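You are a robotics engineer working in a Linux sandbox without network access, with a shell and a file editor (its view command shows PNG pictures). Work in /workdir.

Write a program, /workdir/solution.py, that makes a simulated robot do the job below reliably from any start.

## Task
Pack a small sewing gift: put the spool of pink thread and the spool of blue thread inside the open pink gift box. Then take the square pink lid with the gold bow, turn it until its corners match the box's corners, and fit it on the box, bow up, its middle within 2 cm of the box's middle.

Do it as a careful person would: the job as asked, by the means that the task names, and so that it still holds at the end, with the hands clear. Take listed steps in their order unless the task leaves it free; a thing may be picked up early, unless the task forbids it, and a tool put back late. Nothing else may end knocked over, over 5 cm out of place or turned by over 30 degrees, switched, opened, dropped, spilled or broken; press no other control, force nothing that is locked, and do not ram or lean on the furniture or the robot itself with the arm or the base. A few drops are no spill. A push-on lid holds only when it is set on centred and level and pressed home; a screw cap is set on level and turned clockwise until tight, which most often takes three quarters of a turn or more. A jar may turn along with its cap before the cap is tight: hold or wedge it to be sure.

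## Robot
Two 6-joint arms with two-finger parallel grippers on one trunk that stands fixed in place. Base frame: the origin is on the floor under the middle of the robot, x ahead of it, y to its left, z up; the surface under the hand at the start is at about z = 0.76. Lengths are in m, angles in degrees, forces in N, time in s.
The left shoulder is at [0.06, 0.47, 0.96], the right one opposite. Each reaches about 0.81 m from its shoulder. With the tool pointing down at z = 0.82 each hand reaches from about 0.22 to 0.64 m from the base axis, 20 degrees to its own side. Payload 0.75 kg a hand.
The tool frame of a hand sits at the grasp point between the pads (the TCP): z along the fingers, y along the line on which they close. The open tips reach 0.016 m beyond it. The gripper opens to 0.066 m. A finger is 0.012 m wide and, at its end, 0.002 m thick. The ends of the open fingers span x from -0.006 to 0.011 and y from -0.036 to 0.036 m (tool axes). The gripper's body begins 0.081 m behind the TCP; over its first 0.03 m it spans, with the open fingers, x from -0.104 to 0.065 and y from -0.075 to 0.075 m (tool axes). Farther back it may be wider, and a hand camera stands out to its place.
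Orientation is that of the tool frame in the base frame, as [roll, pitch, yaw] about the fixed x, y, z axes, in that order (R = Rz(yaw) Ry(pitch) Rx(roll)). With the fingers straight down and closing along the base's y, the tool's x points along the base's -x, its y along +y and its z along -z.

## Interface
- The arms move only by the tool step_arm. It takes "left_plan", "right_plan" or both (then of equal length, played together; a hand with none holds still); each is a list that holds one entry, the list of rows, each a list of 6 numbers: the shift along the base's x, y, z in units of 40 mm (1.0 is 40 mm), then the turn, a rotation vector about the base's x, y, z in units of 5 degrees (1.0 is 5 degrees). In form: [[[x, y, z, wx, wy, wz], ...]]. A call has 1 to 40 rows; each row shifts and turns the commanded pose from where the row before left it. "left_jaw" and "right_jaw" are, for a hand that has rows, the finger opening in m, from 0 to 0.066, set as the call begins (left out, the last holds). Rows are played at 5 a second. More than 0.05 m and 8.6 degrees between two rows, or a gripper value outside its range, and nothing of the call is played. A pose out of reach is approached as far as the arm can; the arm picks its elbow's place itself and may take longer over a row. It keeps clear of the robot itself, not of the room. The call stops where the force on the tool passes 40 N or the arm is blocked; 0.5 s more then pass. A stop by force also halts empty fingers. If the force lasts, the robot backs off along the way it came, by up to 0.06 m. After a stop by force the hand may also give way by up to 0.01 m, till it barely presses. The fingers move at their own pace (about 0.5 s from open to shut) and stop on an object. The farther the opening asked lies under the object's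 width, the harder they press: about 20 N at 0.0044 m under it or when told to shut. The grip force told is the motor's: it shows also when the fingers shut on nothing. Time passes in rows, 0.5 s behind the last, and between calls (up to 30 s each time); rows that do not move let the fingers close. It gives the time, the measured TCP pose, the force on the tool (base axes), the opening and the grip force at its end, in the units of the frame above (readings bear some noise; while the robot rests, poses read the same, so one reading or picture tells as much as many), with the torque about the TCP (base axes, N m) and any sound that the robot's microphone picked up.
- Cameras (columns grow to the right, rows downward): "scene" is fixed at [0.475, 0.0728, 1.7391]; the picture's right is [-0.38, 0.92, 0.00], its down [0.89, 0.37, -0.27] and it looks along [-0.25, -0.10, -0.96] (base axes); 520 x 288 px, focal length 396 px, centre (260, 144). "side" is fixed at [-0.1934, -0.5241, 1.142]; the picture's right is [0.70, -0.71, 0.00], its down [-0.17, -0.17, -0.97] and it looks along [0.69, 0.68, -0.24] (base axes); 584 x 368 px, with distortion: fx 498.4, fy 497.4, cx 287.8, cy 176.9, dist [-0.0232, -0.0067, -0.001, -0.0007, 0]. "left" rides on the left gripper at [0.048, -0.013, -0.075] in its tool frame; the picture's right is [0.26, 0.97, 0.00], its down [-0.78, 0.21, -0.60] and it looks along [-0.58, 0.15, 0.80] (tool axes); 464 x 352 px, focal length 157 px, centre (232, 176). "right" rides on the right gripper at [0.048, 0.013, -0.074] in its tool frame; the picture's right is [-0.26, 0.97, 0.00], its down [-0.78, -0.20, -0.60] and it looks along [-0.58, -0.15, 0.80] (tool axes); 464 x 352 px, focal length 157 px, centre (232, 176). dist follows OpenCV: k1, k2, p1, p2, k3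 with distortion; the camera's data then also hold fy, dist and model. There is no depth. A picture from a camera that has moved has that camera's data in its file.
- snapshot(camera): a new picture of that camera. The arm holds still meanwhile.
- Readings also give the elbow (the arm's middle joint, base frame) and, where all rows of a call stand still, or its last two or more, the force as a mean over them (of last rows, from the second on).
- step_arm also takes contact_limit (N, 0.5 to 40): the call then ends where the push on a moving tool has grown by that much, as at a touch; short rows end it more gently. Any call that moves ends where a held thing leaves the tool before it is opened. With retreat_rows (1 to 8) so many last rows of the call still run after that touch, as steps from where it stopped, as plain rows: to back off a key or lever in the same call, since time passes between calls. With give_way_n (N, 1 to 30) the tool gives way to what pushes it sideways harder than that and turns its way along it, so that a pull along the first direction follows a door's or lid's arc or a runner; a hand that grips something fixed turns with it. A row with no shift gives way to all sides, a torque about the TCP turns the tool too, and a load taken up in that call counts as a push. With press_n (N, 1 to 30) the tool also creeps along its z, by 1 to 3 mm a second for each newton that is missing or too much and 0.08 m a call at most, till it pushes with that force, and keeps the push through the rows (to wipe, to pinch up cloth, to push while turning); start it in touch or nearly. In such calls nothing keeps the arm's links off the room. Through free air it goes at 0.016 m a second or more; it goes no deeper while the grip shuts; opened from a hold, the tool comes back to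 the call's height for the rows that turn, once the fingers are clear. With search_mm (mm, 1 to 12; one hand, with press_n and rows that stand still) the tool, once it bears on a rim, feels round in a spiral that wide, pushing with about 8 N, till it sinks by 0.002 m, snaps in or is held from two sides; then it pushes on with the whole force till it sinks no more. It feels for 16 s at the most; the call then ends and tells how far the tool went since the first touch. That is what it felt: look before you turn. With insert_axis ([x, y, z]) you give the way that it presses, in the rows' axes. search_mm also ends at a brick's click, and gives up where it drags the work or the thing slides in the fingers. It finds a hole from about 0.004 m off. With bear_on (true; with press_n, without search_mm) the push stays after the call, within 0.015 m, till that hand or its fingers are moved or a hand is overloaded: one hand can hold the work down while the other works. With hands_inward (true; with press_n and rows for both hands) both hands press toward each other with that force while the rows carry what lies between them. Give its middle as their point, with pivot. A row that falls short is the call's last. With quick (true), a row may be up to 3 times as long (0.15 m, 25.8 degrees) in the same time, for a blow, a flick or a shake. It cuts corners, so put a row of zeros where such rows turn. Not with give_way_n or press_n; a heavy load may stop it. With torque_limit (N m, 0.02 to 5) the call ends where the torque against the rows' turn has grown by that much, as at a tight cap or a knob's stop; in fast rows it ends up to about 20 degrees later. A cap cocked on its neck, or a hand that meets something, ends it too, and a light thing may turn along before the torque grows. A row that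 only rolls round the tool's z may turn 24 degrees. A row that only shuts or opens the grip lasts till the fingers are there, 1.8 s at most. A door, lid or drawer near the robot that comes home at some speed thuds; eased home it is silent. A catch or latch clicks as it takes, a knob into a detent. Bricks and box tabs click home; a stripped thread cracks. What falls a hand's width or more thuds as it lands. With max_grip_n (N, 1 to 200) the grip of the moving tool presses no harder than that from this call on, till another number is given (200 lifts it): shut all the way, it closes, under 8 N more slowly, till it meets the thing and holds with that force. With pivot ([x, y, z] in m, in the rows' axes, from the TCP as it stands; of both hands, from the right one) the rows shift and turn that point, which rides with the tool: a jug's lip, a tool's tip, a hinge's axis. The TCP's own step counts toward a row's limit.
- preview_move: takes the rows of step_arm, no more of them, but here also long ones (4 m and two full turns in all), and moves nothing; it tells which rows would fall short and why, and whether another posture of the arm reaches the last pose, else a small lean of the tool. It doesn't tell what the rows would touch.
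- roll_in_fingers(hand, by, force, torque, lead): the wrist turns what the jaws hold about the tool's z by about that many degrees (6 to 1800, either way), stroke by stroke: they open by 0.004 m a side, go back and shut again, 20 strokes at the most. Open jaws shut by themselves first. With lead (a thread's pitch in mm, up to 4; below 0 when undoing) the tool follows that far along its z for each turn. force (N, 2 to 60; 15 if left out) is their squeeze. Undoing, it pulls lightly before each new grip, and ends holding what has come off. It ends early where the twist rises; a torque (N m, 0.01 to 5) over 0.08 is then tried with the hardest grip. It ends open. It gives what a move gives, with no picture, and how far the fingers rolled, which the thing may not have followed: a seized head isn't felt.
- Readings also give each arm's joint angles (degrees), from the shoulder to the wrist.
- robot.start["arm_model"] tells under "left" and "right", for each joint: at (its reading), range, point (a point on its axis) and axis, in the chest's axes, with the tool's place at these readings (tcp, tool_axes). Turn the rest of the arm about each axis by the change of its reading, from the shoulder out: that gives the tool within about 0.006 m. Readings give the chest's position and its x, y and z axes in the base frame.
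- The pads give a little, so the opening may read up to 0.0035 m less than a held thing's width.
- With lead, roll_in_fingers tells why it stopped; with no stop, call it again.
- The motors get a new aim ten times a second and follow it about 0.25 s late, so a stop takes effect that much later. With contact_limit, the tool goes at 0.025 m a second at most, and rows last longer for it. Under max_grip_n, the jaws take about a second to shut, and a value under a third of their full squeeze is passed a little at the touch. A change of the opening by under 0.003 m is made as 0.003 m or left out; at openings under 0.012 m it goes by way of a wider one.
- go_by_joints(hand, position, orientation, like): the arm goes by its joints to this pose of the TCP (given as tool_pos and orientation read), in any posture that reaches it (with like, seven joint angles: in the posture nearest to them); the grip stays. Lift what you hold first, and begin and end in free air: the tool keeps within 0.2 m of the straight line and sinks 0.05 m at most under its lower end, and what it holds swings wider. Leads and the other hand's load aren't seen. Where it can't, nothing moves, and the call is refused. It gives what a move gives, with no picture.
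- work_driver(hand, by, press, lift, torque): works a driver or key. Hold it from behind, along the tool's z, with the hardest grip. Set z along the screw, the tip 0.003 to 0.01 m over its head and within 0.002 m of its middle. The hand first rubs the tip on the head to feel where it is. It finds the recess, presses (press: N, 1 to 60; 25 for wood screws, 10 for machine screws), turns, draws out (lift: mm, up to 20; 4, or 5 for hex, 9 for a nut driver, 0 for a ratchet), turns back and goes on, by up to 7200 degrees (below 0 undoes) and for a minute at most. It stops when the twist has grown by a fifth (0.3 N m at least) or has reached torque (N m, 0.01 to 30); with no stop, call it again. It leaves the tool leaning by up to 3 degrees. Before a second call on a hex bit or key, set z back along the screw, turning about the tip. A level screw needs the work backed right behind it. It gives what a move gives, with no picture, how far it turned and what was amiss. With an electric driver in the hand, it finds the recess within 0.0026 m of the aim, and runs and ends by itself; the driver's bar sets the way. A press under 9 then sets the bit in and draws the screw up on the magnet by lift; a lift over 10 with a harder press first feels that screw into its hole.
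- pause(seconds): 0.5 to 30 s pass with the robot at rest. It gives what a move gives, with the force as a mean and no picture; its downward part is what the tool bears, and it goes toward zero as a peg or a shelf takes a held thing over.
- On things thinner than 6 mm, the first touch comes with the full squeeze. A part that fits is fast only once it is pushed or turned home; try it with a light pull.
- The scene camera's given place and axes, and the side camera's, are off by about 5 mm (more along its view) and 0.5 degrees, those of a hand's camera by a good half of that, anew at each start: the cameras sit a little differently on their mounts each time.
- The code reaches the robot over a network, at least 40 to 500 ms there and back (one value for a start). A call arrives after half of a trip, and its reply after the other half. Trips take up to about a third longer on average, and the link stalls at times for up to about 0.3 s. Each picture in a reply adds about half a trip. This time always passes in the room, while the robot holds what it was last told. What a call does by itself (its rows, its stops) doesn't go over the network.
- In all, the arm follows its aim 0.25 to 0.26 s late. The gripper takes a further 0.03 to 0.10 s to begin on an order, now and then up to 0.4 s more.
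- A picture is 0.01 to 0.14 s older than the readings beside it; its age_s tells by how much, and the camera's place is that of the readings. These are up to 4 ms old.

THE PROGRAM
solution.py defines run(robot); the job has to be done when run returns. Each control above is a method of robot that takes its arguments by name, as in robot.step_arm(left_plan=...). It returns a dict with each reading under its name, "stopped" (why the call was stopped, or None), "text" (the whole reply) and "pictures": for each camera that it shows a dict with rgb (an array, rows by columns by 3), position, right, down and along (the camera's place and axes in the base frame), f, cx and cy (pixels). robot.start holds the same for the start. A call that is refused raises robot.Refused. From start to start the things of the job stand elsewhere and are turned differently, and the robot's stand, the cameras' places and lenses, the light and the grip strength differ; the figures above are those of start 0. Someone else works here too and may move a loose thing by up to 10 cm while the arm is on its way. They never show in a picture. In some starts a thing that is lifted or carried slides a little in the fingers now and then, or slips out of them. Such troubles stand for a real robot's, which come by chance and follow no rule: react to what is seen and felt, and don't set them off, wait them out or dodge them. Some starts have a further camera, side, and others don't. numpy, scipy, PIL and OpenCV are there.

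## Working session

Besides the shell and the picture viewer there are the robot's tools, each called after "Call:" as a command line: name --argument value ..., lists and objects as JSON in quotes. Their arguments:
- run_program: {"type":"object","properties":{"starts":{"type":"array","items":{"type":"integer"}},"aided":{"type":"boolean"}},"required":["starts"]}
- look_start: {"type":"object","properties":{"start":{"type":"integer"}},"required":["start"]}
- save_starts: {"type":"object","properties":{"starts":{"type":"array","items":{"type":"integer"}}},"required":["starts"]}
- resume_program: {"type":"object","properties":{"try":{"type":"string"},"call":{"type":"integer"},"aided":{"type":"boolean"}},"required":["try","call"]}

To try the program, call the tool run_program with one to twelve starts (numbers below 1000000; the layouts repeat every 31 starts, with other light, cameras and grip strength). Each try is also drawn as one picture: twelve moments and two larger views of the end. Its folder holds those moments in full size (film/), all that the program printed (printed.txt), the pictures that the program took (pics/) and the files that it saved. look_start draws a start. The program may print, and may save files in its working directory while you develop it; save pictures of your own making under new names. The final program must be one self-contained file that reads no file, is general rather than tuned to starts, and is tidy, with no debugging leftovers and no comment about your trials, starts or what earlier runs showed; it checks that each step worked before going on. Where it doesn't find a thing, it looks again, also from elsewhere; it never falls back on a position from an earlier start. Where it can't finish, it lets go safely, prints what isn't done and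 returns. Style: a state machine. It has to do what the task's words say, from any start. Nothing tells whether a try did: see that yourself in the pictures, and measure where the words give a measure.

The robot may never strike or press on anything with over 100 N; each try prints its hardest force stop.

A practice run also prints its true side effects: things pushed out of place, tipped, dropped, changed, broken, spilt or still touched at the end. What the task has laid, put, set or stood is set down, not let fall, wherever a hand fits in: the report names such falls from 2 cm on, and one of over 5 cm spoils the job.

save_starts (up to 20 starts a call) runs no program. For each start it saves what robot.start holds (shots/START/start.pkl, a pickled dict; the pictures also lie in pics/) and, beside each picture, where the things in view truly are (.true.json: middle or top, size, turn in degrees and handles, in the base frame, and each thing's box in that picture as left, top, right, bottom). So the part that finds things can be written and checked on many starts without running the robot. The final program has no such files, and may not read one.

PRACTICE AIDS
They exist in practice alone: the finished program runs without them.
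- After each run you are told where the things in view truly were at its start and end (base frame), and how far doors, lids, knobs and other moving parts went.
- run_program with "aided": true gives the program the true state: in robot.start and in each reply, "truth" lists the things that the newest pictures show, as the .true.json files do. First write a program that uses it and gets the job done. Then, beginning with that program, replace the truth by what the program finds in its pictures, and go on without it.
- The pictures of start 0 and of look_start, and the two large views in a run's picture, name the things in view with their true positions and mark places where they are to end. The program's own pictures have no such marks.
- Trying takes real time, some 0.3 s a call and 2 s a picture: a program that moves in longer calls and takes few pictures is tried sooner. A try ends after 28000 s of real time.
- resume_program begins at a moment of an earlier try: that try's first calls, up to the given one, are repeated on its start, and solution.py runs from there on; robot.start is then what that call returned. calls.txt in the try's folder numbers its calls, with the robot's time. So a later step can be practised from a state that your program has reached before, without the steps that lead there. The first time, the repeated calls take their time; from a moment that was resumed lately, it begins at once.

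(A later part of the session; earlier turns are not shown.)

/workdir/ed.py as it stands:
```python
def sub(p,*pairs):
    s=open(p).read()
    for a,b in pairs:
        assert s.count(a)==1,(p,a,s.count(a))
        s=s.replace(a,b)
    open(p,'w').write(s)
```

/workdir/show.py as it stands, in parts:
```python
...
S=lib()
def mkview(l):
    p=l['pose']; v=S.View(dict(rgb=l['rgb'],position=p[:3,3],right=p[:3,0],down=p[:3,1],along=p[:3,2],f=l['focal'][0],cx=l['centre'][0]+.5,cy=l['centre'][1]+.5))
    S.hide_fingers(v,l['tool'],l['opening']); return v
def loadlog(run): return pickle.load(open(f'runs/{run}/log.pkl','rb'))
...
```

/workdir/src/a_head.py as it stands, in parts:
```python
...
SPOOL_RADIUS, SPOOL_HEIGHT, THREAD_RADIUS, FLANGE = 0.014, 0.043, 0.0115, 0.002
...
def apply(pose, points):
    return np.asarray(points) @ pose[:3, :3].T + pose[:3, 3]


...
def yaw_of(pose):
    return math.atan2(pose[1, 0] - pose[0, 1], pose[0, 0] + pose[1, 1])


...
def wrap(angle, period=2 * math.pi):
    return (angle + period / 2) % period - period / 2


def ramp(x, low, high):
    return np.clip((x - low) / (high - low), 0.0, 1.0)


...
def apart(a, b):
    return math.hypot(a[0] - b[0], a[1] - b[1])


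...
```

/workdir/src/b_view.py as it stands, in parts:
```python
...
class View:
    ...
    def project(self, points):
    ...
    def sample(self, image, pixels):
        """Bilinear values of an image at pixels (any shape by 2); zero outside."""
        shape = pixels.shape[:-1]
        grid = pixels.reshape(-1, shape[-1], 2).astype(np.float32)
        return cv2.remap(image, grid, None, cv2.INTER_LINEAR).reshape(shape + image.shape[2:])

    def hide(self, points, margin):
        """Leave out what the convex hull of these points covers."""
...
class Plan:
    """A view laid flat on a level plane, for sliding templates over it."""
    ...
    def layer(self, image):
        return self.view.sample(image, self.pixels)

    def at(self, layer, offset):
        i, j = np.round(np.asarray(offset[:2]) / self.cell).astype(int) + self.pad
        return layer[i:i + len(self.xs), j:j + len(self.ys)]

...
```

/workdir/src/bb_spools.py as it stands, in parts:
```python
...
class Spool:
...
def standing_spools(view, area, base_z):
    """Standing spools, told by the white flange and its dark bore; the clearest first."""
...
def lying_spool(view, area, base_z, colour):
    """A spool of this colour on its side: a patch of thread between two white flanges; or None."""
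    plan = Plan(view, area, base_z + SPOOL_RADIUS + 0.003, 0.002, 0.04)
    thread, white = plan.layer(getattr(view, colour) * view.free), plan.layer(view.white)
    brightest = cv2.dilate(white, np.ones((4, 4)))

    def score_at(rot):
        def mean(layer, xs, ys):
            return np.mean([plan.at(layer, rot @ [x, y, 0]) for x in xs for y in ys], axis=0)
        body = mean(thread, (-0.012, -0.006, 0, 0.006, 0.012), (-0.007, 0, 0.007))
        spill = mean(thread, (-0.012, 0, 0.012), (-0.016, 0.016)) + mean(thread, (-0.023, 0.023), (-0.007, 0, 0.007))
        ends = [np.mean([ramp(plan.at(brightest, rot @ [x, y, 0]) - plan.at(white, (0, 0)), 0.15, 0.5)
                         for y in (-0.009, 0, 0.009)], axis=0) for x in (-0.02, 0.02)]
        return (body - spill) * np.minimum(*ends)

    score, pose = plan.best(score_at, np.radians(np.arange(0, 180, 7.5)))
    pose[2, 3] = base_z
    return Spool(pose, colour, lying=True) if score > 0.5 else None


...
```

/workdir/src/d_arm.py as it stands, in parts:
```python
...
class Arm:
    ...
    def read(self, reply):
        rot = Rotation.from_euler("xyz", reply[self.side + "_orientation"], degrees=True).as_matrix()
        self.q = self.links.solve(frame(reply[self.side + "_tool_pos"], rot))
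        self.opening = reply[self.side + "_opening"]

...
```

View /workdir/v/t.png

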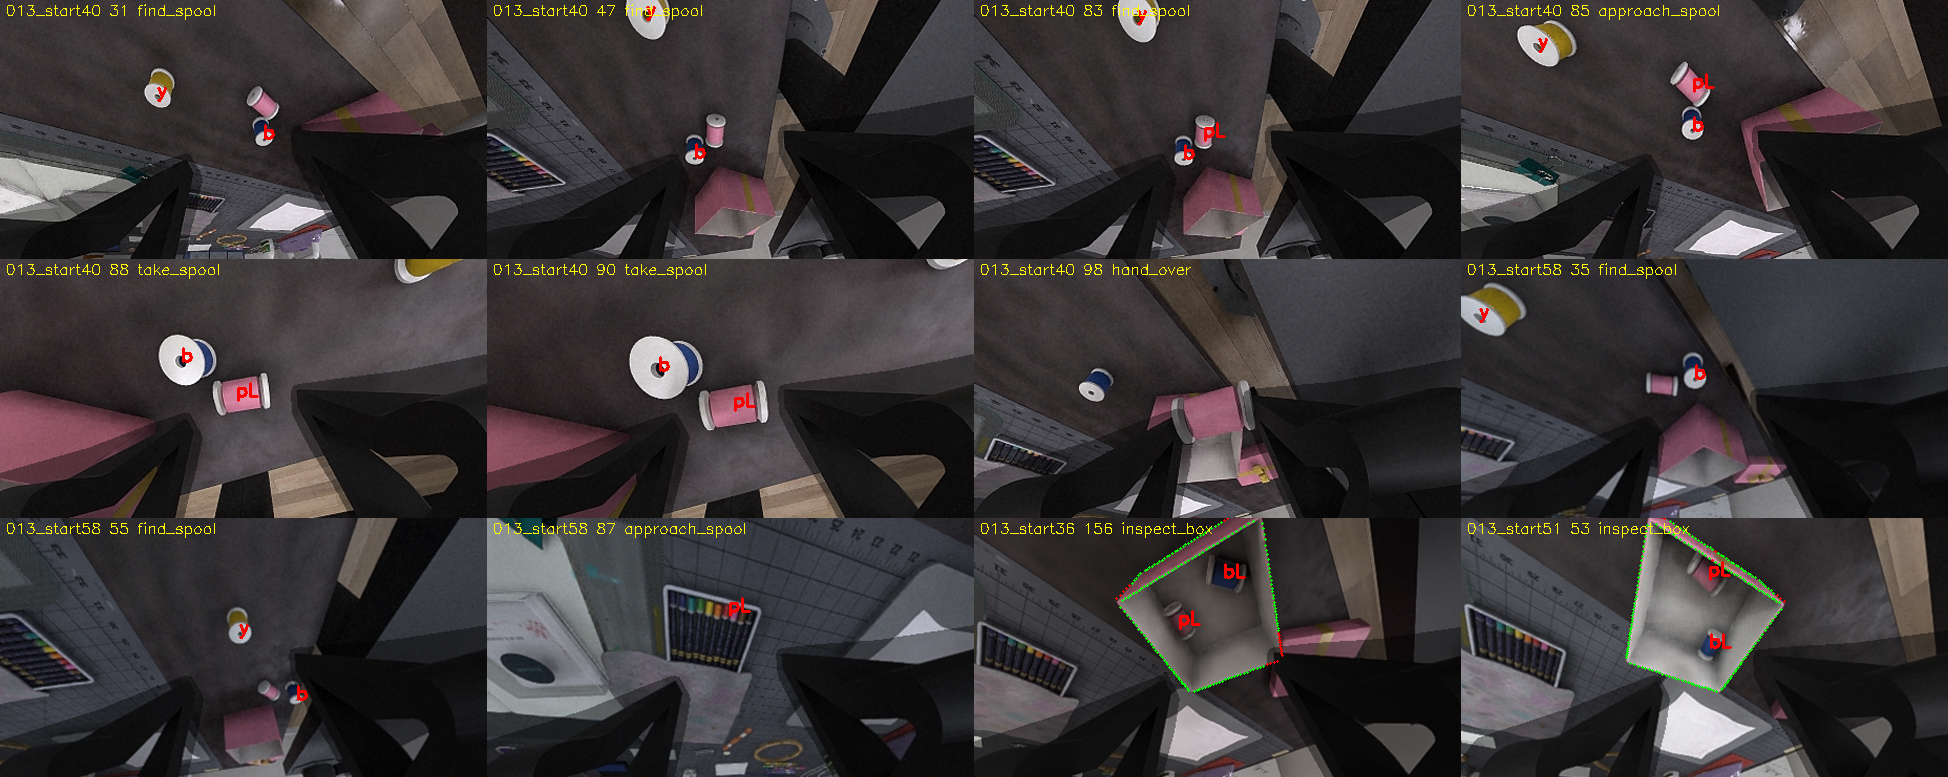

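```bash
cd /workdir && python3 - <<'E'
from ed import sub
sub('src/bb_spools.py',
("""    plan = Plan(view, area, base_z + SPOOL_RADIUS + 0.003, 0.002, 0.04)
    thread, white = plan.layer(getattr(view, colour) * view.free), plan.layer(view.white)
    brightest = cv2.dilate(white, np.ones((4, 4)))
""","""    plan = Plan(view, area, base_z + SPOOL_RADIUS, 0.002, 0.04)
    thread, white, free = (plan.layer(m) for m in (getattr(view, colour), view.white, view.free))
    brightest = cv2.dilate(white * free * (thread < 0.4), np.ones((5, 5)))
    beyond = np.maximum(thread, 0.3 * (1 - free))
"""),
("""        body = mean(thread, (-0.012, -0.006, 0, 0.006, 0.012), (-0.007, 0, 0.007))
        spill = mean(thread, (-0.012, 0, 0.012), (-0.016, 0.016)) + mean(thread, (-0.023, 0.023), (-0.007, 0, 0.007))
        ends = [np.mean([ramp(plan.at(brightest, rot @ [x, y, 0]) - plan.at(white, (0, 0)), 0.15, 0.5)
                         for y in (-0.009, 0, 0.009)], axis=0) for x in (-0.02, 0.02)]
        return (body - spill) * np.minimum(*ends)
""","""        body = mean(thread * free, (-0.012, -0.006, 0, 0.006, 0.012), (-0.008, 0, 0.008))
        spill = mean(beyond, (-0.012, 0, 0.012), (-0.018, 0.018)) + mean(beyond, (-0.026, 0.026), (-0.007, 0, 0.007))
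        ends = [np.mean([ramp(plan.at(brightest, rot @ [x, y, 0]) - plan.at(white, (0, 0)), -0.15, 0.15)
                         for y in (-0.009, 0, 0.009)], axis=0) for x in (-0.02, 0.02)]
        return (body - spill) * np.minimum(*ends)
"""))
E
cat > t15.py <<'E'
"""lying-spool scores on logged views vs truth"""
from show import *
import re,os
from multiprocessing import Pool
def job(run):
    txt=open(f'runs/{run}/notes.txt').read(); res=[]
    T={int(m[0]):[np.array(list(map(float,t))) for t in re.findall(r'spool\[(\d+), (-?\d+), (\d+)\]y(-?\d+)t(\d+)',m[1])] for m in re.findall(r'pic (\d+) \w+ (.*)',txt)}
    B={int(m[0]):tuple(map(float,m[1:])) for m in re.findall(r'pic (\d+) .*?box\[(\d+), (-?\d+), \d+\]y(-?\d+)',txt)}
    for l in loadlog(run):
        if 'area' not in l or l['opening']<.045: continue
        v=mkview(l); area,z=l['area']; inbox=z>.762
        v.free=np.unpackbits(l['free'])[:352*464].reshape(352,464).astype('f4')
        area=[(max(a[0],w[0]),min(a[1],w[1])) for a,w in zip(area,S.WORK_AREA)]
        st=S.standing_spools(v,area,z)
        for s in st: v.hide(S.apply(s.pose,s.outline),1)
        have=[c for p,c,ly in l['spools'] if not ly]+[s.colour for s in st]
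        sc=[]; ob=S.Plan.best
        def best(s,*a): r=ob(s,*a); sc.append(r); return r
        S.Plan.best=best
        for i,c in enumerate(S.WANTED):
            if c in have: continue
            S.lying_spool(v,area,z,c); s,p=sc[-1]
            ly=[t for t in T[l['n']] if t[4]>60 and t[2]>700 and (t[2]>776)==inbox and (len(T[l['n']])<3 or t is T[l['n']][i])]
            hit=[t for t in ly if S.apart(t/1000,p[:3,3])<.02]
            vis=[t for t in ly if (v.sample(v.free,v.project(t[:3]/1000+S.RING*.02))>.99).mean()>.8 and all(a[0]<q/1000<a[1] for a,q in zip(area,t))]
            if hit: t=hit[0]; res.append(('TRUE',s,f"{run}:{l['n']} {c} {'in' if inbox else ''} err {(p[:2,3]*1000-t[:2]).round(0)} yaw {np.degrees(S.wrap(S.yaw_of(p)-np.radians(t[3]),np.pi/2)):.0f} d{np.linalg.norm(t[:3]/1000-v.eye):.2f}"))
            else:
                if s>.3: res.append(('FALSE',s,f"{run}:{l['n']} {l['state']} {c} {p[:2,3]}"))
                if vis and len(T[l['n']])==3: res.append(('MISS',s,f"{run}:{l['n']} {c}"))
        S.Plan.best=ob
    return res
if __name__=='__main__':
    runs=[os.path.basename(r) for p in sys.argv[1:] for r in sorted(glob.glob('runs/'+p+'*'))]
    res=sorted(sum(Pool(2).map(job,runs),[]))
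    tr=[r for r in res if r[0]=='TRUE']; print(len(tr),np.array([r[1] for r in tr]))
    for r in [r for r in res if r[0]!='TRUE'][-25:]+tr[:12]+tr[12::5]: print(r[0],f'{r[1]:.2f}',r[2])
E
python3 t15.py 010 011 012 013
```

```text
63 [0.25 0.25 0.52 0.66 0.73 0.74 0.74 0.74 0.75 0.75 0.76 0.77 0.77 0.77 0.77 0.79 0.79 0.82 0.82 0.83 0.84 0.88 0.88 0.89 0.91 0.93 0.93 0.93 0.93 0.94 0.94 0.94 0.95 0.96 0.96 0.98 0.98 0.98 0.99
 0.99 0.99 0.99 0.99 0.99 1.   1.   1.   1.   1.   1.   1.   1.   1.   1.   1.   1.   1.   1.   1.   1.   1.   1.   1.  ]
FALSE 0.33 013_start58:165 find_spool pink [0.23 0.37]
FALSE 0.34 012_start22:7 find_spool blue [0.25 0.03]
FALSE 0.34 012_start33:5 inspect_box pink [ 0.3 -0. ]
FALSE 0.36 012_start21:39 inspect_box pink [0.3  0.13]
FALSE 0.38 012_start29:5 inspect_box pink [ 0.31 -0.06]
FALSE 0.39 011_start17:12 take_spool blue [ 0.35 -0.07]
FALSE 0.39 011_start15:5 inspect_box pink [ 0.35 -0.08]
FALSE 0.39 013_start51:5 inspect_box pink [ 0.33 -0.03]
FALSE 0.39 012_start25:5 inspect_box pink [ 0.29 -0.  ]
FALSE 0.44 013_start36:12 take_spool blue [ 0.32 -0.12]
FALSE 0.47 010_start7:11 take_spool blue [ 0.35 -0.15]
FALSE 0.53 011_start12:5 inspect_box pink [0.2  0.09]
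FALSE 0.54 013_start58:126 find_spool pink [ 0.28 -0.02]
FALSE 0.58 013_start58:154 find_spool pink [ 0.28 -0.02]
FALSE 0.60 013_start58:55 find_spool pink [ 0.28 -0.02]
FALSE 0.60 013_start58:192 find_spool pink [ 0.28 -0.02]
FALSE 0.66 011_start17:7 find_spool blue [ 0.35 -0.07]
FALSE 0.72 011_start12:12 approach_spool blue [ 0.24 -0.15]
FALSE 0.77 011_start12:15 take_spool blue [ 0.24 -0.16]
FALSE 0.85 011_start8:7 find_spool pink [ 0.43 -0.3 ]
FALSE 0.85 013_start51:31 find_spool blue [ 0.22 -0.11]
MISS 0.54 013_start58:126 pink
MISS 0.58 013_start58:154 pink
MISS 0.60 013_start58:55 pink
MISS 0.60 013_start58:192 pink
TRUE 0.25 013_start40:75 pink  err [15. -2.] yaw 20 d0.25
TRUE 0.25 013_start40:39 pink  err [15. -2.] yaw 20 d0.26
TRUE 0.52 013_start58:258 pink  err [-11.  12.] yaw -2 d0.36
TRUE 0.66 013_start58:75 pink  err [-5.  1.] yaw 5 d0.28
TRUE 0.73 013_start58:176 pink  err [-3.  8.] yaw -10 d0.33
TRUE 0.74 013_start58:35 pink  err [1. 3.] yaw -10 d0.27
TRUE 0.74 013_start58:174 pink  err [1. 1.] yaw -18 d0.27
TRUE 0.74 013_start58:39 pink  err [-3.  8.] yaw -10 d0.33
TRUE 0.75 013_start58:242 pink  err [-3.  8.] yaw -10 d0.33
TRUE 0.75 013_start58:214 pink  err [-3. 10.] yaw -10 d0.33
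TRUE 0.76 013_start58:77 pink  err [-5.  6.] yaw -10 d0.33
TRUE 0.77 013_start58:136 pink  err [1. 1.] yaw -18 d0.28
TRUE 0.77 013_start58:138 pink  err [-3.  6.] yaw -10 d0.32
TRUE 0.82 013_start51:53 pink in err [-17.   9.] yaw 15 d0.26
TRUE 0.88 013_start58:180 pink  err [-1.  2.] yaw -10 d0.27
TRUE 0.93 013_start58:43 pink  err [-1.  2.] yaw -10 d0.27
TRUE 0.95 013_start58:59 pink  err [-7.  8.] yaw -2 d0.26
TRUE 0.98 013_start58:260 pink  err [-9.  6.] yaw 5 d0.28
TRUE 0.99 013_start58:156 pink  err [-9.  8.] yaw 5 d0.28
TRUE 1.00 013_start58:262 pink  err [-1. -2.] yaw -10 d0.25
TRUE 1.00 013_start36:43 pink  err [-6.  4.] yaw 15 d0.11
TRUE 1.00 013_start36:83 pink in err [-7.  6.] yaw -9 d0.28
TRUE 1.00 013_start58:265 pink  err [-1. -2.] yaw -10 d0.15
```

```bash
cd /workdir; ls; cat mk.sh; wc -l src/*.py; cat src/a_head.py src/b_view.py
```

```text
dev.py
drop.py
ed.py
exp.py
fing.py
kin0.py
lidlog.sh
lidonly.py
mk.sh
mosaic.py
pics
runs
shots
show.py
show2.py
show_truth.py
solution.py
src
start0
t1.py
t10.py
t11.py
t12.py
t13.py
t14.py
t15.py
t2.py
t3.py
t4.py
t5.py
t6.py
t7.py
t8.py
t9.py
tail.py
tile.py
v
#!/bin/sh
cd /workdir; cat src/*.py $1 > solution.py; python3 -m pyflakes solution.py 2>/dev/null; python3 -c "import solution"; rm -rf __pycache__
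   99 src/a_head.py
  268 src/b_view.py
   99 src/bb_spools.py
   81 src/c_hand.py
  216 src/d_arm.py
  102 src/e_plan.py
  492 src/f_job.py
 1357 total
"""Pack the pink and the blue spool into the gift box and fit the lid on it."""
import math
from collections import Counter
from itertools import cycle, product

import cv2
import numpy as np
from scipy.spatial.transform import Rotation

# Sizes of the things, in metres.
TABLE_Z = 0.760
BOX_HALF, BOX_HEIGHT, BOX_WALL, BOX_FLOOR = 0.0650, 0.097, 0.0025, 0.004
LID_HALF, LID_HEIGHT, LID_ROUND, RIBBON_HALF = 0.0693, 0.030, 0.003, 0.009
KNOT_TOP = 0.052
SPOOL_RADIUS, SPOOL_HEIGHT, THREAD_RADIUS, FLANGE = 0.014, 0.043, 0.0115, 0.002
RIM_Z = TABLE_Z + BOX_HEIGHT
WORK_AREA = ((0.17, 0.58), (-0.50, 0.58))
STAND_X, STAND_Z = 0.165, 0.83
UP = np.array([0.0, 0.0, 1.0])


# ---------------------------------------------------------------- geometry

def unit(v):
    v = np.asarray(v, float)
    return v / np.maximum(np.linalg.norm(v, axis=-1, keepdims=True), 1e-12)


def turn(rotvec):
    return Rotation.from_rotvec(rotvec).as_matrix()


def rotvec_of(rot):
    return Rotation.from_matrix(rot).as_rotvec()


def turn_z(angle):
    return turn([0.0, 0.0, angle])


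def frame(position, rot=None):
    pose = np.eye(4)
    pose[:3, 3] = position
    if rot is not None:
        pose[:3, :3] = rot
    return pose


def inverse(pose):
    return frame(-pose[:3, :3].T @ pose[:3, 3], pose[:3, :3].T)


def apply(pose, points):
    return np.asarray(points) @ pose[:3, :3].T + pose[:3, 3]


def shifted(pose, by):
    return frame(pose[:3, 3] + by, pose[:3, :3])


def difference(goal, pose):
    """Shift and rotation vector, in base axes, that lead from pose to goal."""
    return np.r_[goal[:3, 3] - pose[:3, 3], rotvec_of(goal[:3, :3] @ pose[:3, :3].T)]


def advanced(pose, step):
    return frame(pose[:3, 3] + step[:3], turn(step[3:]) @ pose[:3, :3])


def yaw_of(pose):
    return math.atan2(pose[1, 0] - pose[0, 1], pose[0, 0] + pose[1, 1])


def on_table(pose):
    return frame([*pose[:2, 3], TABLE_Z], turn_z(yaw_of(pose)))


def tilt_of(pose):
    return math.acos(min(1.0, max(-1.0, pose[2, 2])))


def wrap(angle, period=2 * math.pi):
    return (angle + period / 2) % period - period / 2


def ramp(x, low, high):
    return np.clip((x - low) / (high - low), 0.0, 1.0)


def around(place, reach):
    return [(c - reach, c + reach) for c in place[:2]]


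def apart(a, b):
    return math.hypot(a[0] - b[0], a[1] - b[1])


def block_corners(half, height):
    return np.array(list(product((-half, half), (-half, half), (0.0, height))))

# ---------------------------------------------------------------- pictures

class View:
    """A picture, its camera model and its colour classes."""

    def __init__(self, picture):
        axes = np.array([picture[k] for k in ("right", "down", "along")], float).T
        self.pose = frame(picture["position"], Rotation.from_matrix(axes).as_matrix())
        self.focal = np.array([picture["f"], picture.get("fy") or picture["f"]], float)
        self.centre = np.array([picture["cx"], picture["cy"]], float) - 0.5
        dist = picture.get("dist")
        self.dist = np.zeros(5) if dist is None else np.array(dist, float)
        self.rgb = np.asarray(picture["rgb"], np.float32)[:, :, :3].copy()
        self.free = np.ones(self.rgb.shape[:2], np.float32)
        soft = cv2.GaussianBlur(self.rgb, (0, 0), 0.6) + 6
        red, blue = np.log(soft[..., 0] / soft[..., 1]), np.log(soft[..., 2] / soft[..., 1])
        grey = (np.abs(red) < 0.16) & (np.abs(blue) < 0.16) & (soft[..., 1] > 30)
        if grey.any():
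            red, blue = red - np.median(red[grey]) + 0.02, blue - np.median(blue[grey]) - 0.02
        lit = ramp(soft[..., 0], 35, 55)
        self.pink = (ramp(red, 0.13, 0.27) * ramp(blue, -0.14, -0.02) * ramp(red - blue, 0.0, 0.08)
                     * ramp(-red, -0.9, -0.75) * lit).astype(np.float32)
        self.gold = (ramp(-blue, 0.36, 0.54) * ramp(red, -0.02, 0.06) * lit).astype(np.float32)
        self.blue = (ramp(blue - red, 0.25, 0.55) * ramp(blue, 0.12, 0.25) * ramp(soft[..., 2], 25, 45)).astype(np.float32)
        between = ramp(red, 0.13, 0.25) * ramp(cv2.dilate(self.pink, None) + cv2.dilate(self.gold, None), 1.0, 1.6)
        self.wrapping = np.maximum(np.maximum(self.pink, self.gold), between).astype(np.float32)
        self.light = np.log(soft[..., 0])
        self.white = np.log(soft.min(axis=2))

    @property
    def eye(self):
        return self.pose[:3, 3]

    def project(self, points):
        local = (np.asarray(points) - self.eye) @ self.pose[:3, :3]
        xy = local[..., :2] / np.maximum(local[..., 2:], 1e-4)
        if self.dist.any():
            k1, k2, p1, p2, k3 = self.dist
            x, y = xy[..., 0], xy[..., 1]
            rr = np.minimum(x * x + y * y, 2.0)
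            gain = 1 + rr * (k1 + rr * (k2 + rr * k3))
            xy = np.stack([x * gain + 2 * p1 * x * y + p2 * (rr + 2 * x * x),
                           y * gain + p1 * (rr + 2 * y * y) + 2 * p2 * x * y], -1)
        return np.clip(xy * self.focal + self.centre, -9999, 9999)

    def sample(self, image, pixels):
        """Bilinear values of an image at pixels (any shape by 2); zero outside."""
        shape = pixels.shape[:-1]
        grid = pixels.reshape(-1, shape[-1], 2).astype(np.float32)
        return cv2.remap(image, grid, None, cv2.INTER_LINEAR).reshape(shape + image.shape[2:])

    def hide(self, points, margin):
        """Leave out what the convex hull of these points covers."""
        ahead = (points - self.eye) @ self.pose[:3, 2] > 0.004
        if ahead.sum() > 2:
            hull = cv2.convexHull(self.project(points[ahead]).round().astype(np.int32))
            cv2.fillConvexPoly(self.free, hull, 0.0)
            cv2.polylines(self.free, [hull], True, 0.0, 2 * margin)


class Plan:
    """A view laid flat on a level plane, for sliding templates over it."""

    def __init__(self, view, area, z, cell, margin=0.13):
        self.view, self.cell, self.pad = view, cell, int(margin / cell)
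        self.xs, self.ys = (np.arange(low, high + 1e-9, cell) for low, high in area)
        gx, gy = (axis[0] + cell * np.arange(-self.pad, len(axis) + self.pad) for axis in (self.xs, self.ys))
        points = np.stack(np.meshgrid(gx, gy, [z], indexing="ij"), -1)[:, :, 0]
        self.pixels = view.project(points)

    def layer(self, image):
        return self.view.sample(image, self.pixels)

    def at(self, layer, offset):
        i, j = np.round(np.asarray(offset[:2]) / self.cell).astype(int) + self.pad
        return layer[i:i + len(self.xs), j:j + len(self.ys)]

    def best(self, score_at, yaws):
        """Score and table pose of the best place and turn."""
        scores = np.array([score_at(turn_z(yaw)) for yaw in yaws])
        k, i, j = np.unravel_index(scores.argmax(), scores.shape)
        return float(scores.max()), frame([self.xs[i], self.ys[j], TABLE_Z], turn_z(yaws[k]))


SIDES = [turn_z(k * math.pi / 2) for k in range(4)]


def search_box(view, area):
    """Best match of the open box's rim: pale within, pink or darker without."""
    plan = Plan(view, area, RIM_Z, 0.003)
    wrapping, light, free = (plan.layer(m) for m in (view.wrapping, view.light, view.free))
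    line = cv2.dilate(wrapping, np.ones((3, 3)))

    def score_at(rot):
        total = 0.0
        for side in SIDES:
            for along in np.linspace(-0.05, 0.05, 6):
                inner, rim, outer = (rot @ side @ [BOX_HALF + d, along, 0] for d in (-0.009, 0.0, 0.006))
                filled = plan.at(wrapping, inner)
                step = np.clip((plan.at(light, inner) - plan.at(light, outer)) / 0.4, -0.3, 1)
                edge = (1 - filled) * np.maximum(plan.at(wrapping, outer), step) - filled
                total = total + edge * (0.6 + 0.4 * plan.at(line, rim)) * plan.at(free, inner) * plan.at(free, outer)
        return total / 24

    return plan.best(score_at, np.radians(np.arange(0, 90, 4.5)))


def search_lid(view, area, base_z=TABLE_Z):
    """Best match of the lid: a pink square with the ribbon along its y axis."""
    plan = Plan(view, area, base_z + LID_HEIGHT, 0.003)
    free = plan.layer(view.free)
    wrapping = plan.layer(view.wrapping * 2 - 1) * free
    pink = plan.layer(view.pink * 2 - 1) * free
    gold = cv2.dilate(plan.layer(view.gold), np.ones((3, 3))) * free
    sight = np.r_[np.mean(area, axis=1), base_z + LID_HEIGHT] - view.eye
    foot = sight * LID_HEIGHT / max(-sight[2], 0.05)

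    def score_at(rot):
        total = 0.0
        for side in SIDES:
            normal = (rot @ side)[:, 0]
            skirt = min(0.03, max(0.0, -foot @ normal))
            for along in np.linspace(-0.055, 0.055, 6):
                total = total + plan.at(wrapping, rot @ side @ [LID_HALF - 0.007, along, 0])
                total = total - 0.7 * plan.at(wrapping, rot @ side @ [LID_HALF + 0.008 + skirt, along, 0])
            total = total + 2 * plan.at(pink, rot @ side @ [0.035, 0.035, 0])
        for along in (-0.062, -0.052, -0.042, 0.042, 0.052, 0.062):
            total = total + 1.5 * plan.at(gold, rot @ [0, along, 0])
        return total / 58

    score, pose = plan.best(score_at, np.radians(np.arange(0, 180, 4.5)))
    pose[2, 3] = base_z
    return score, pose


# ---------------------------------------------------------------- edge fitting

OUTLINE, FAR_RIM, NEAR_RIM, RIBBON, SHADE, WHITE = range(6)


def block_edges(eye, focal, half, height, radius, is_open):
    """Visible edges of a square block as (start, end, outward, kind, rounding), in its own frame."""
    facing = [side[:, 0] @ eye > half for side in SIDES]
    core, reach = half - radius, half - 0.006
    edges = []
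    for k, side in enumerate(SIDES):
        def add(start, end, outward, kind, rounding):
            edges.append((side @ start, side @ end, side @ outward, kind, rounding))
        if facing[k]:
            breadth = focal * np.linalg.norm(unit(side @ [half, 0, 0] - eye) - unit(side @ [half, 0, height] - eye))
            sliver = is_open and breadth < 3.5
            add([half, -reach, 0], [half, reach, 0], [1, 0, -1], FAR_RIM if sliver else OUTLINE, 0.0)
            if is_open and not sliver:
                inner = half - BOX_WALL
                add([inner, -reach, height], [inner, reach, height], [-1, 0, 1], NEAR_RIM, 0.0)
        else:
            add([core, -reach, height - radius], [core, reach, height - radius], [1, 0, 1],
                FAR_RIM if is_open else OUTLINE, radius)
        if facing[k] != facing[(k + 1) % 4]:
            add([core, core, 0.003], [core, core, height - 0.004], [1, 1, 0], OUTLINE, radius)
    return edges


def box_edges(eye, focal):
    return block_edges(eye, focal, BOX_HALF, BOX_HEIGHT, 0.0, True)


def lid_edges(eye, focal):
    edges = block_edges(eye, focal, LID_HALF, LID_HEIGHT, LID_ROUND, False)
    for x in (-RIBBON_HALF, RIBBON_HALF):
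        outward = np.array([x, 0, 0])
        for sign in (-1, 1):
            y = sign * LID_HALF
            edges.append((np.array([x, sign * 0.026, LID_HEIGHT]), np.array([x, y * 0.94, LID_HEIGHT]),
                          outward, RIBBON, 0.0))
            if sign * eye[1] > LID_HALF + 0.04:
                edges.append((np.array([x, y, 0.003]), np.array([x, y, LID_HEIGHT - 0.004]), outward, RIBBON, 0.0))
    return edges


def edge_points(view, pose, edges_of):
    """Points about three pixels apart on the visible edges, with their picture normals and kinds."""
    eye = apply(inverse(pose), view.eye)
    points, sideways, lengthways, kinds = [], [], [], []
    for start, end, outward, kind, rounding in edges_of(eye, view.focal[0]):
        span = np.linalg.norm(np.diff(view.project(apply(pose, [start, end])), axis=0))
        line = np.linspace(start, end, int(np.clip(span / 3, 2, 40)))
        across = unit(np.cross(line - eye, end - start))
        across *= np.where(across @ outward < 0, -1.0, 1.0)[:, None]
        points.append(line + rounding * across)
        sideways.append(across)
        lengthways.append(np.tile(unit(end - start), (len(line), 1)))
        kinds.append(np.full(len(line), kind))
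    points = np.vstack(points)
    pixels, beside, onward = (view.project(apply(pose, points + 1e-4 * d))
                              for d in (0.0, np.vstack(sideways), np.vstack(lengthways)))
    normals = unit(onward - pixels)[:, ::-1] * [1, -1]
    normals *= np.sign(np.sum(normals * (beside - pixels), axis=1))[:, None]
    return points, pixels, normals, np.concatenate(kinds)


def find_edges(view, pixels, normals, kinds, reach):
    """Offset along each normal to the edge of the right kind, its weight, and whether it is in sight."""
    steps = np.arange(-reach - 2.5, reach + 2.51, 0.5)
    track = pixels[:, None] + steps[None, :, None] * normals[:, None]
    tangents = (normals[:, ::-1] * [1, -1])[:, None]
    rgb = sum(view.sample(view.rgb, track + d * tangents) for d in (-1, 0, 1)) / 3
    wrapping, pink, gold, light, white, free = (
        view.sample(m, track) for m in (view.wrapping, view.pink, view.gold, view.light, view.white, view.free))
    inner, outer = slice(0, -10), slice(10, None)
    change = rgb[:, 3:-7] - rgb[:, 7:-3]
    kind = kinds[:, None]
    strength = np.select([kind == NEAR_RIM, kind == RIBBON, kind == FAR_RIM, kind == SHADE, kind == WHITE],
                         [change[..., 0] - change[..., 1], change[..., 1] - change[..., 2], change[..., 0],
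                          -change[..., 0], change[..., 1]], np.linalg.norm(change, axis=2)).clip(0)
    leaves = (np.maximum(wrapping[:, inner], wrapping[:, 2:-8]) * (1 - wrapping[:, outer]))
    gate = np.select([kind == RIBBON, kind == FAR_RIM, kind == SHADE, kind == WHITE],
                     [gold[:, inner] * pink[:, outer],
                      ramp(light[:, inner] - light[:, outer], 0.1, 0.4) * (1 - wrapping[:, outer]),
                      ramp(light[:, outer] - light[:, inner], 0.08, 0.4) * ramp(-light[:, inner], -4.7, -4.4),
                      ramp(white[:, inner] - white[:, outer], 0.1, 0.4)], leaves)
    clear = (free[:, inner] > 0.99) & (free[:, outer] > 0.99)
    offsets = steps[5:-5]
    peak = np.zeros_like(clear)
    peak[:, 1:-1] = (strength[:, 1:-1] >= strength[:, :-2]) & (strength[:, 1:-1] > strength[:, 2:])
    merit = gate * clear * peak * np.sqrt(strength) * np.exp(-0.5 * (offsets / (0.8 * reach)) ** 2)
    rows, best = np.arange(len(pixels)), merit.argmax(axis=1).clip(1, len(offsets) - 2)
    before, top, after = (strength[rows, best + d] for d in (-1, 0, 1))
    fine = np.clip(0.25 * (after - before) / np.maximum(2 * top - before - after, 1e-3), -0.25, 0.25)
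    weight = ramp(gate[rows, best], 0.25, 0.7) * ramp(top, 4, 16) * (merit[rows, best] > 0)
    return offsets[best] + fine, weight, clear[:, len(offsets) // 2]


class Fit:
    """A fitted pose; support is the share of the edge points in sight that lie on an edge."""

    def __init__(self, pose, support, count, spread):
        self.pose, self.support, self.count, self.spread = pose, support, count, spread


def fit_pose(view, guess, edges_of, shift_sigma, turn_sigma, reaches=(8, 5, 3, 2, 2)):
    """Refine a pose on the edges of a view; the sigmas tell how firmly the guess holds, axis by axis."""
    stiffness = np.diag(1 / np.r_[np.broadcast_to(shift_sigma, 3), np.radians(np.broadcast_to(turn_sigma, 3))] ** 2)
    pose = guess
    for reach in reaches:
        points, pixels, normals, kinds = edge_points(view, pose, edges_of)
        offset, weight, in_sight = find_edges(view, pixels, normals, kinds, reach)
        found = pixels + offset[:, None] * normals
        for scale in (reach / 2, reach / 3, reach / 4, reach / 4):
            world = apply(pose, points)
            pixels = view.project(world)
            miss = np.sum((found - pixels) * normals, axis=1)
            slope = np.stack([np.sum((view.project(world + 1e-5 * axis) - pixels) * normals, axis=1) / 1e-5
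                              for axis in np.eye(3)], axis=1)
            jacobian = np.hstack([slope, np.cross(world - pose[:3, 3], slope)])
            trust = weight / (1 + (miss / scale) ** 2) ** 2 / max(scale, 0.5) ** 2
            information = jacobian.T @ (jacobian * trust[:, None]) + stiffness
            pose = advanced(pose, np.linalg.solve(information, jacobian.T @ (trust * miss)
                                                  + stiffness @ difference(guess, pose)))
    good = (weight > 0.3) & (np.abs(miss) < 0.8)
    spread = np.sqrt(np.diag(np.linalg.inv(information)))
    return Fit(pose, good.sum() / max(1, in_sight.sum()), int(good.sum()), spread)


def fit_on_table(view, guess, edges_of):
    return fit_pose(view, guess, edges_of, [0.03, 0.03, 0.0003], [0.1, 0.1, 15], (4, 3, 2, 2))
```

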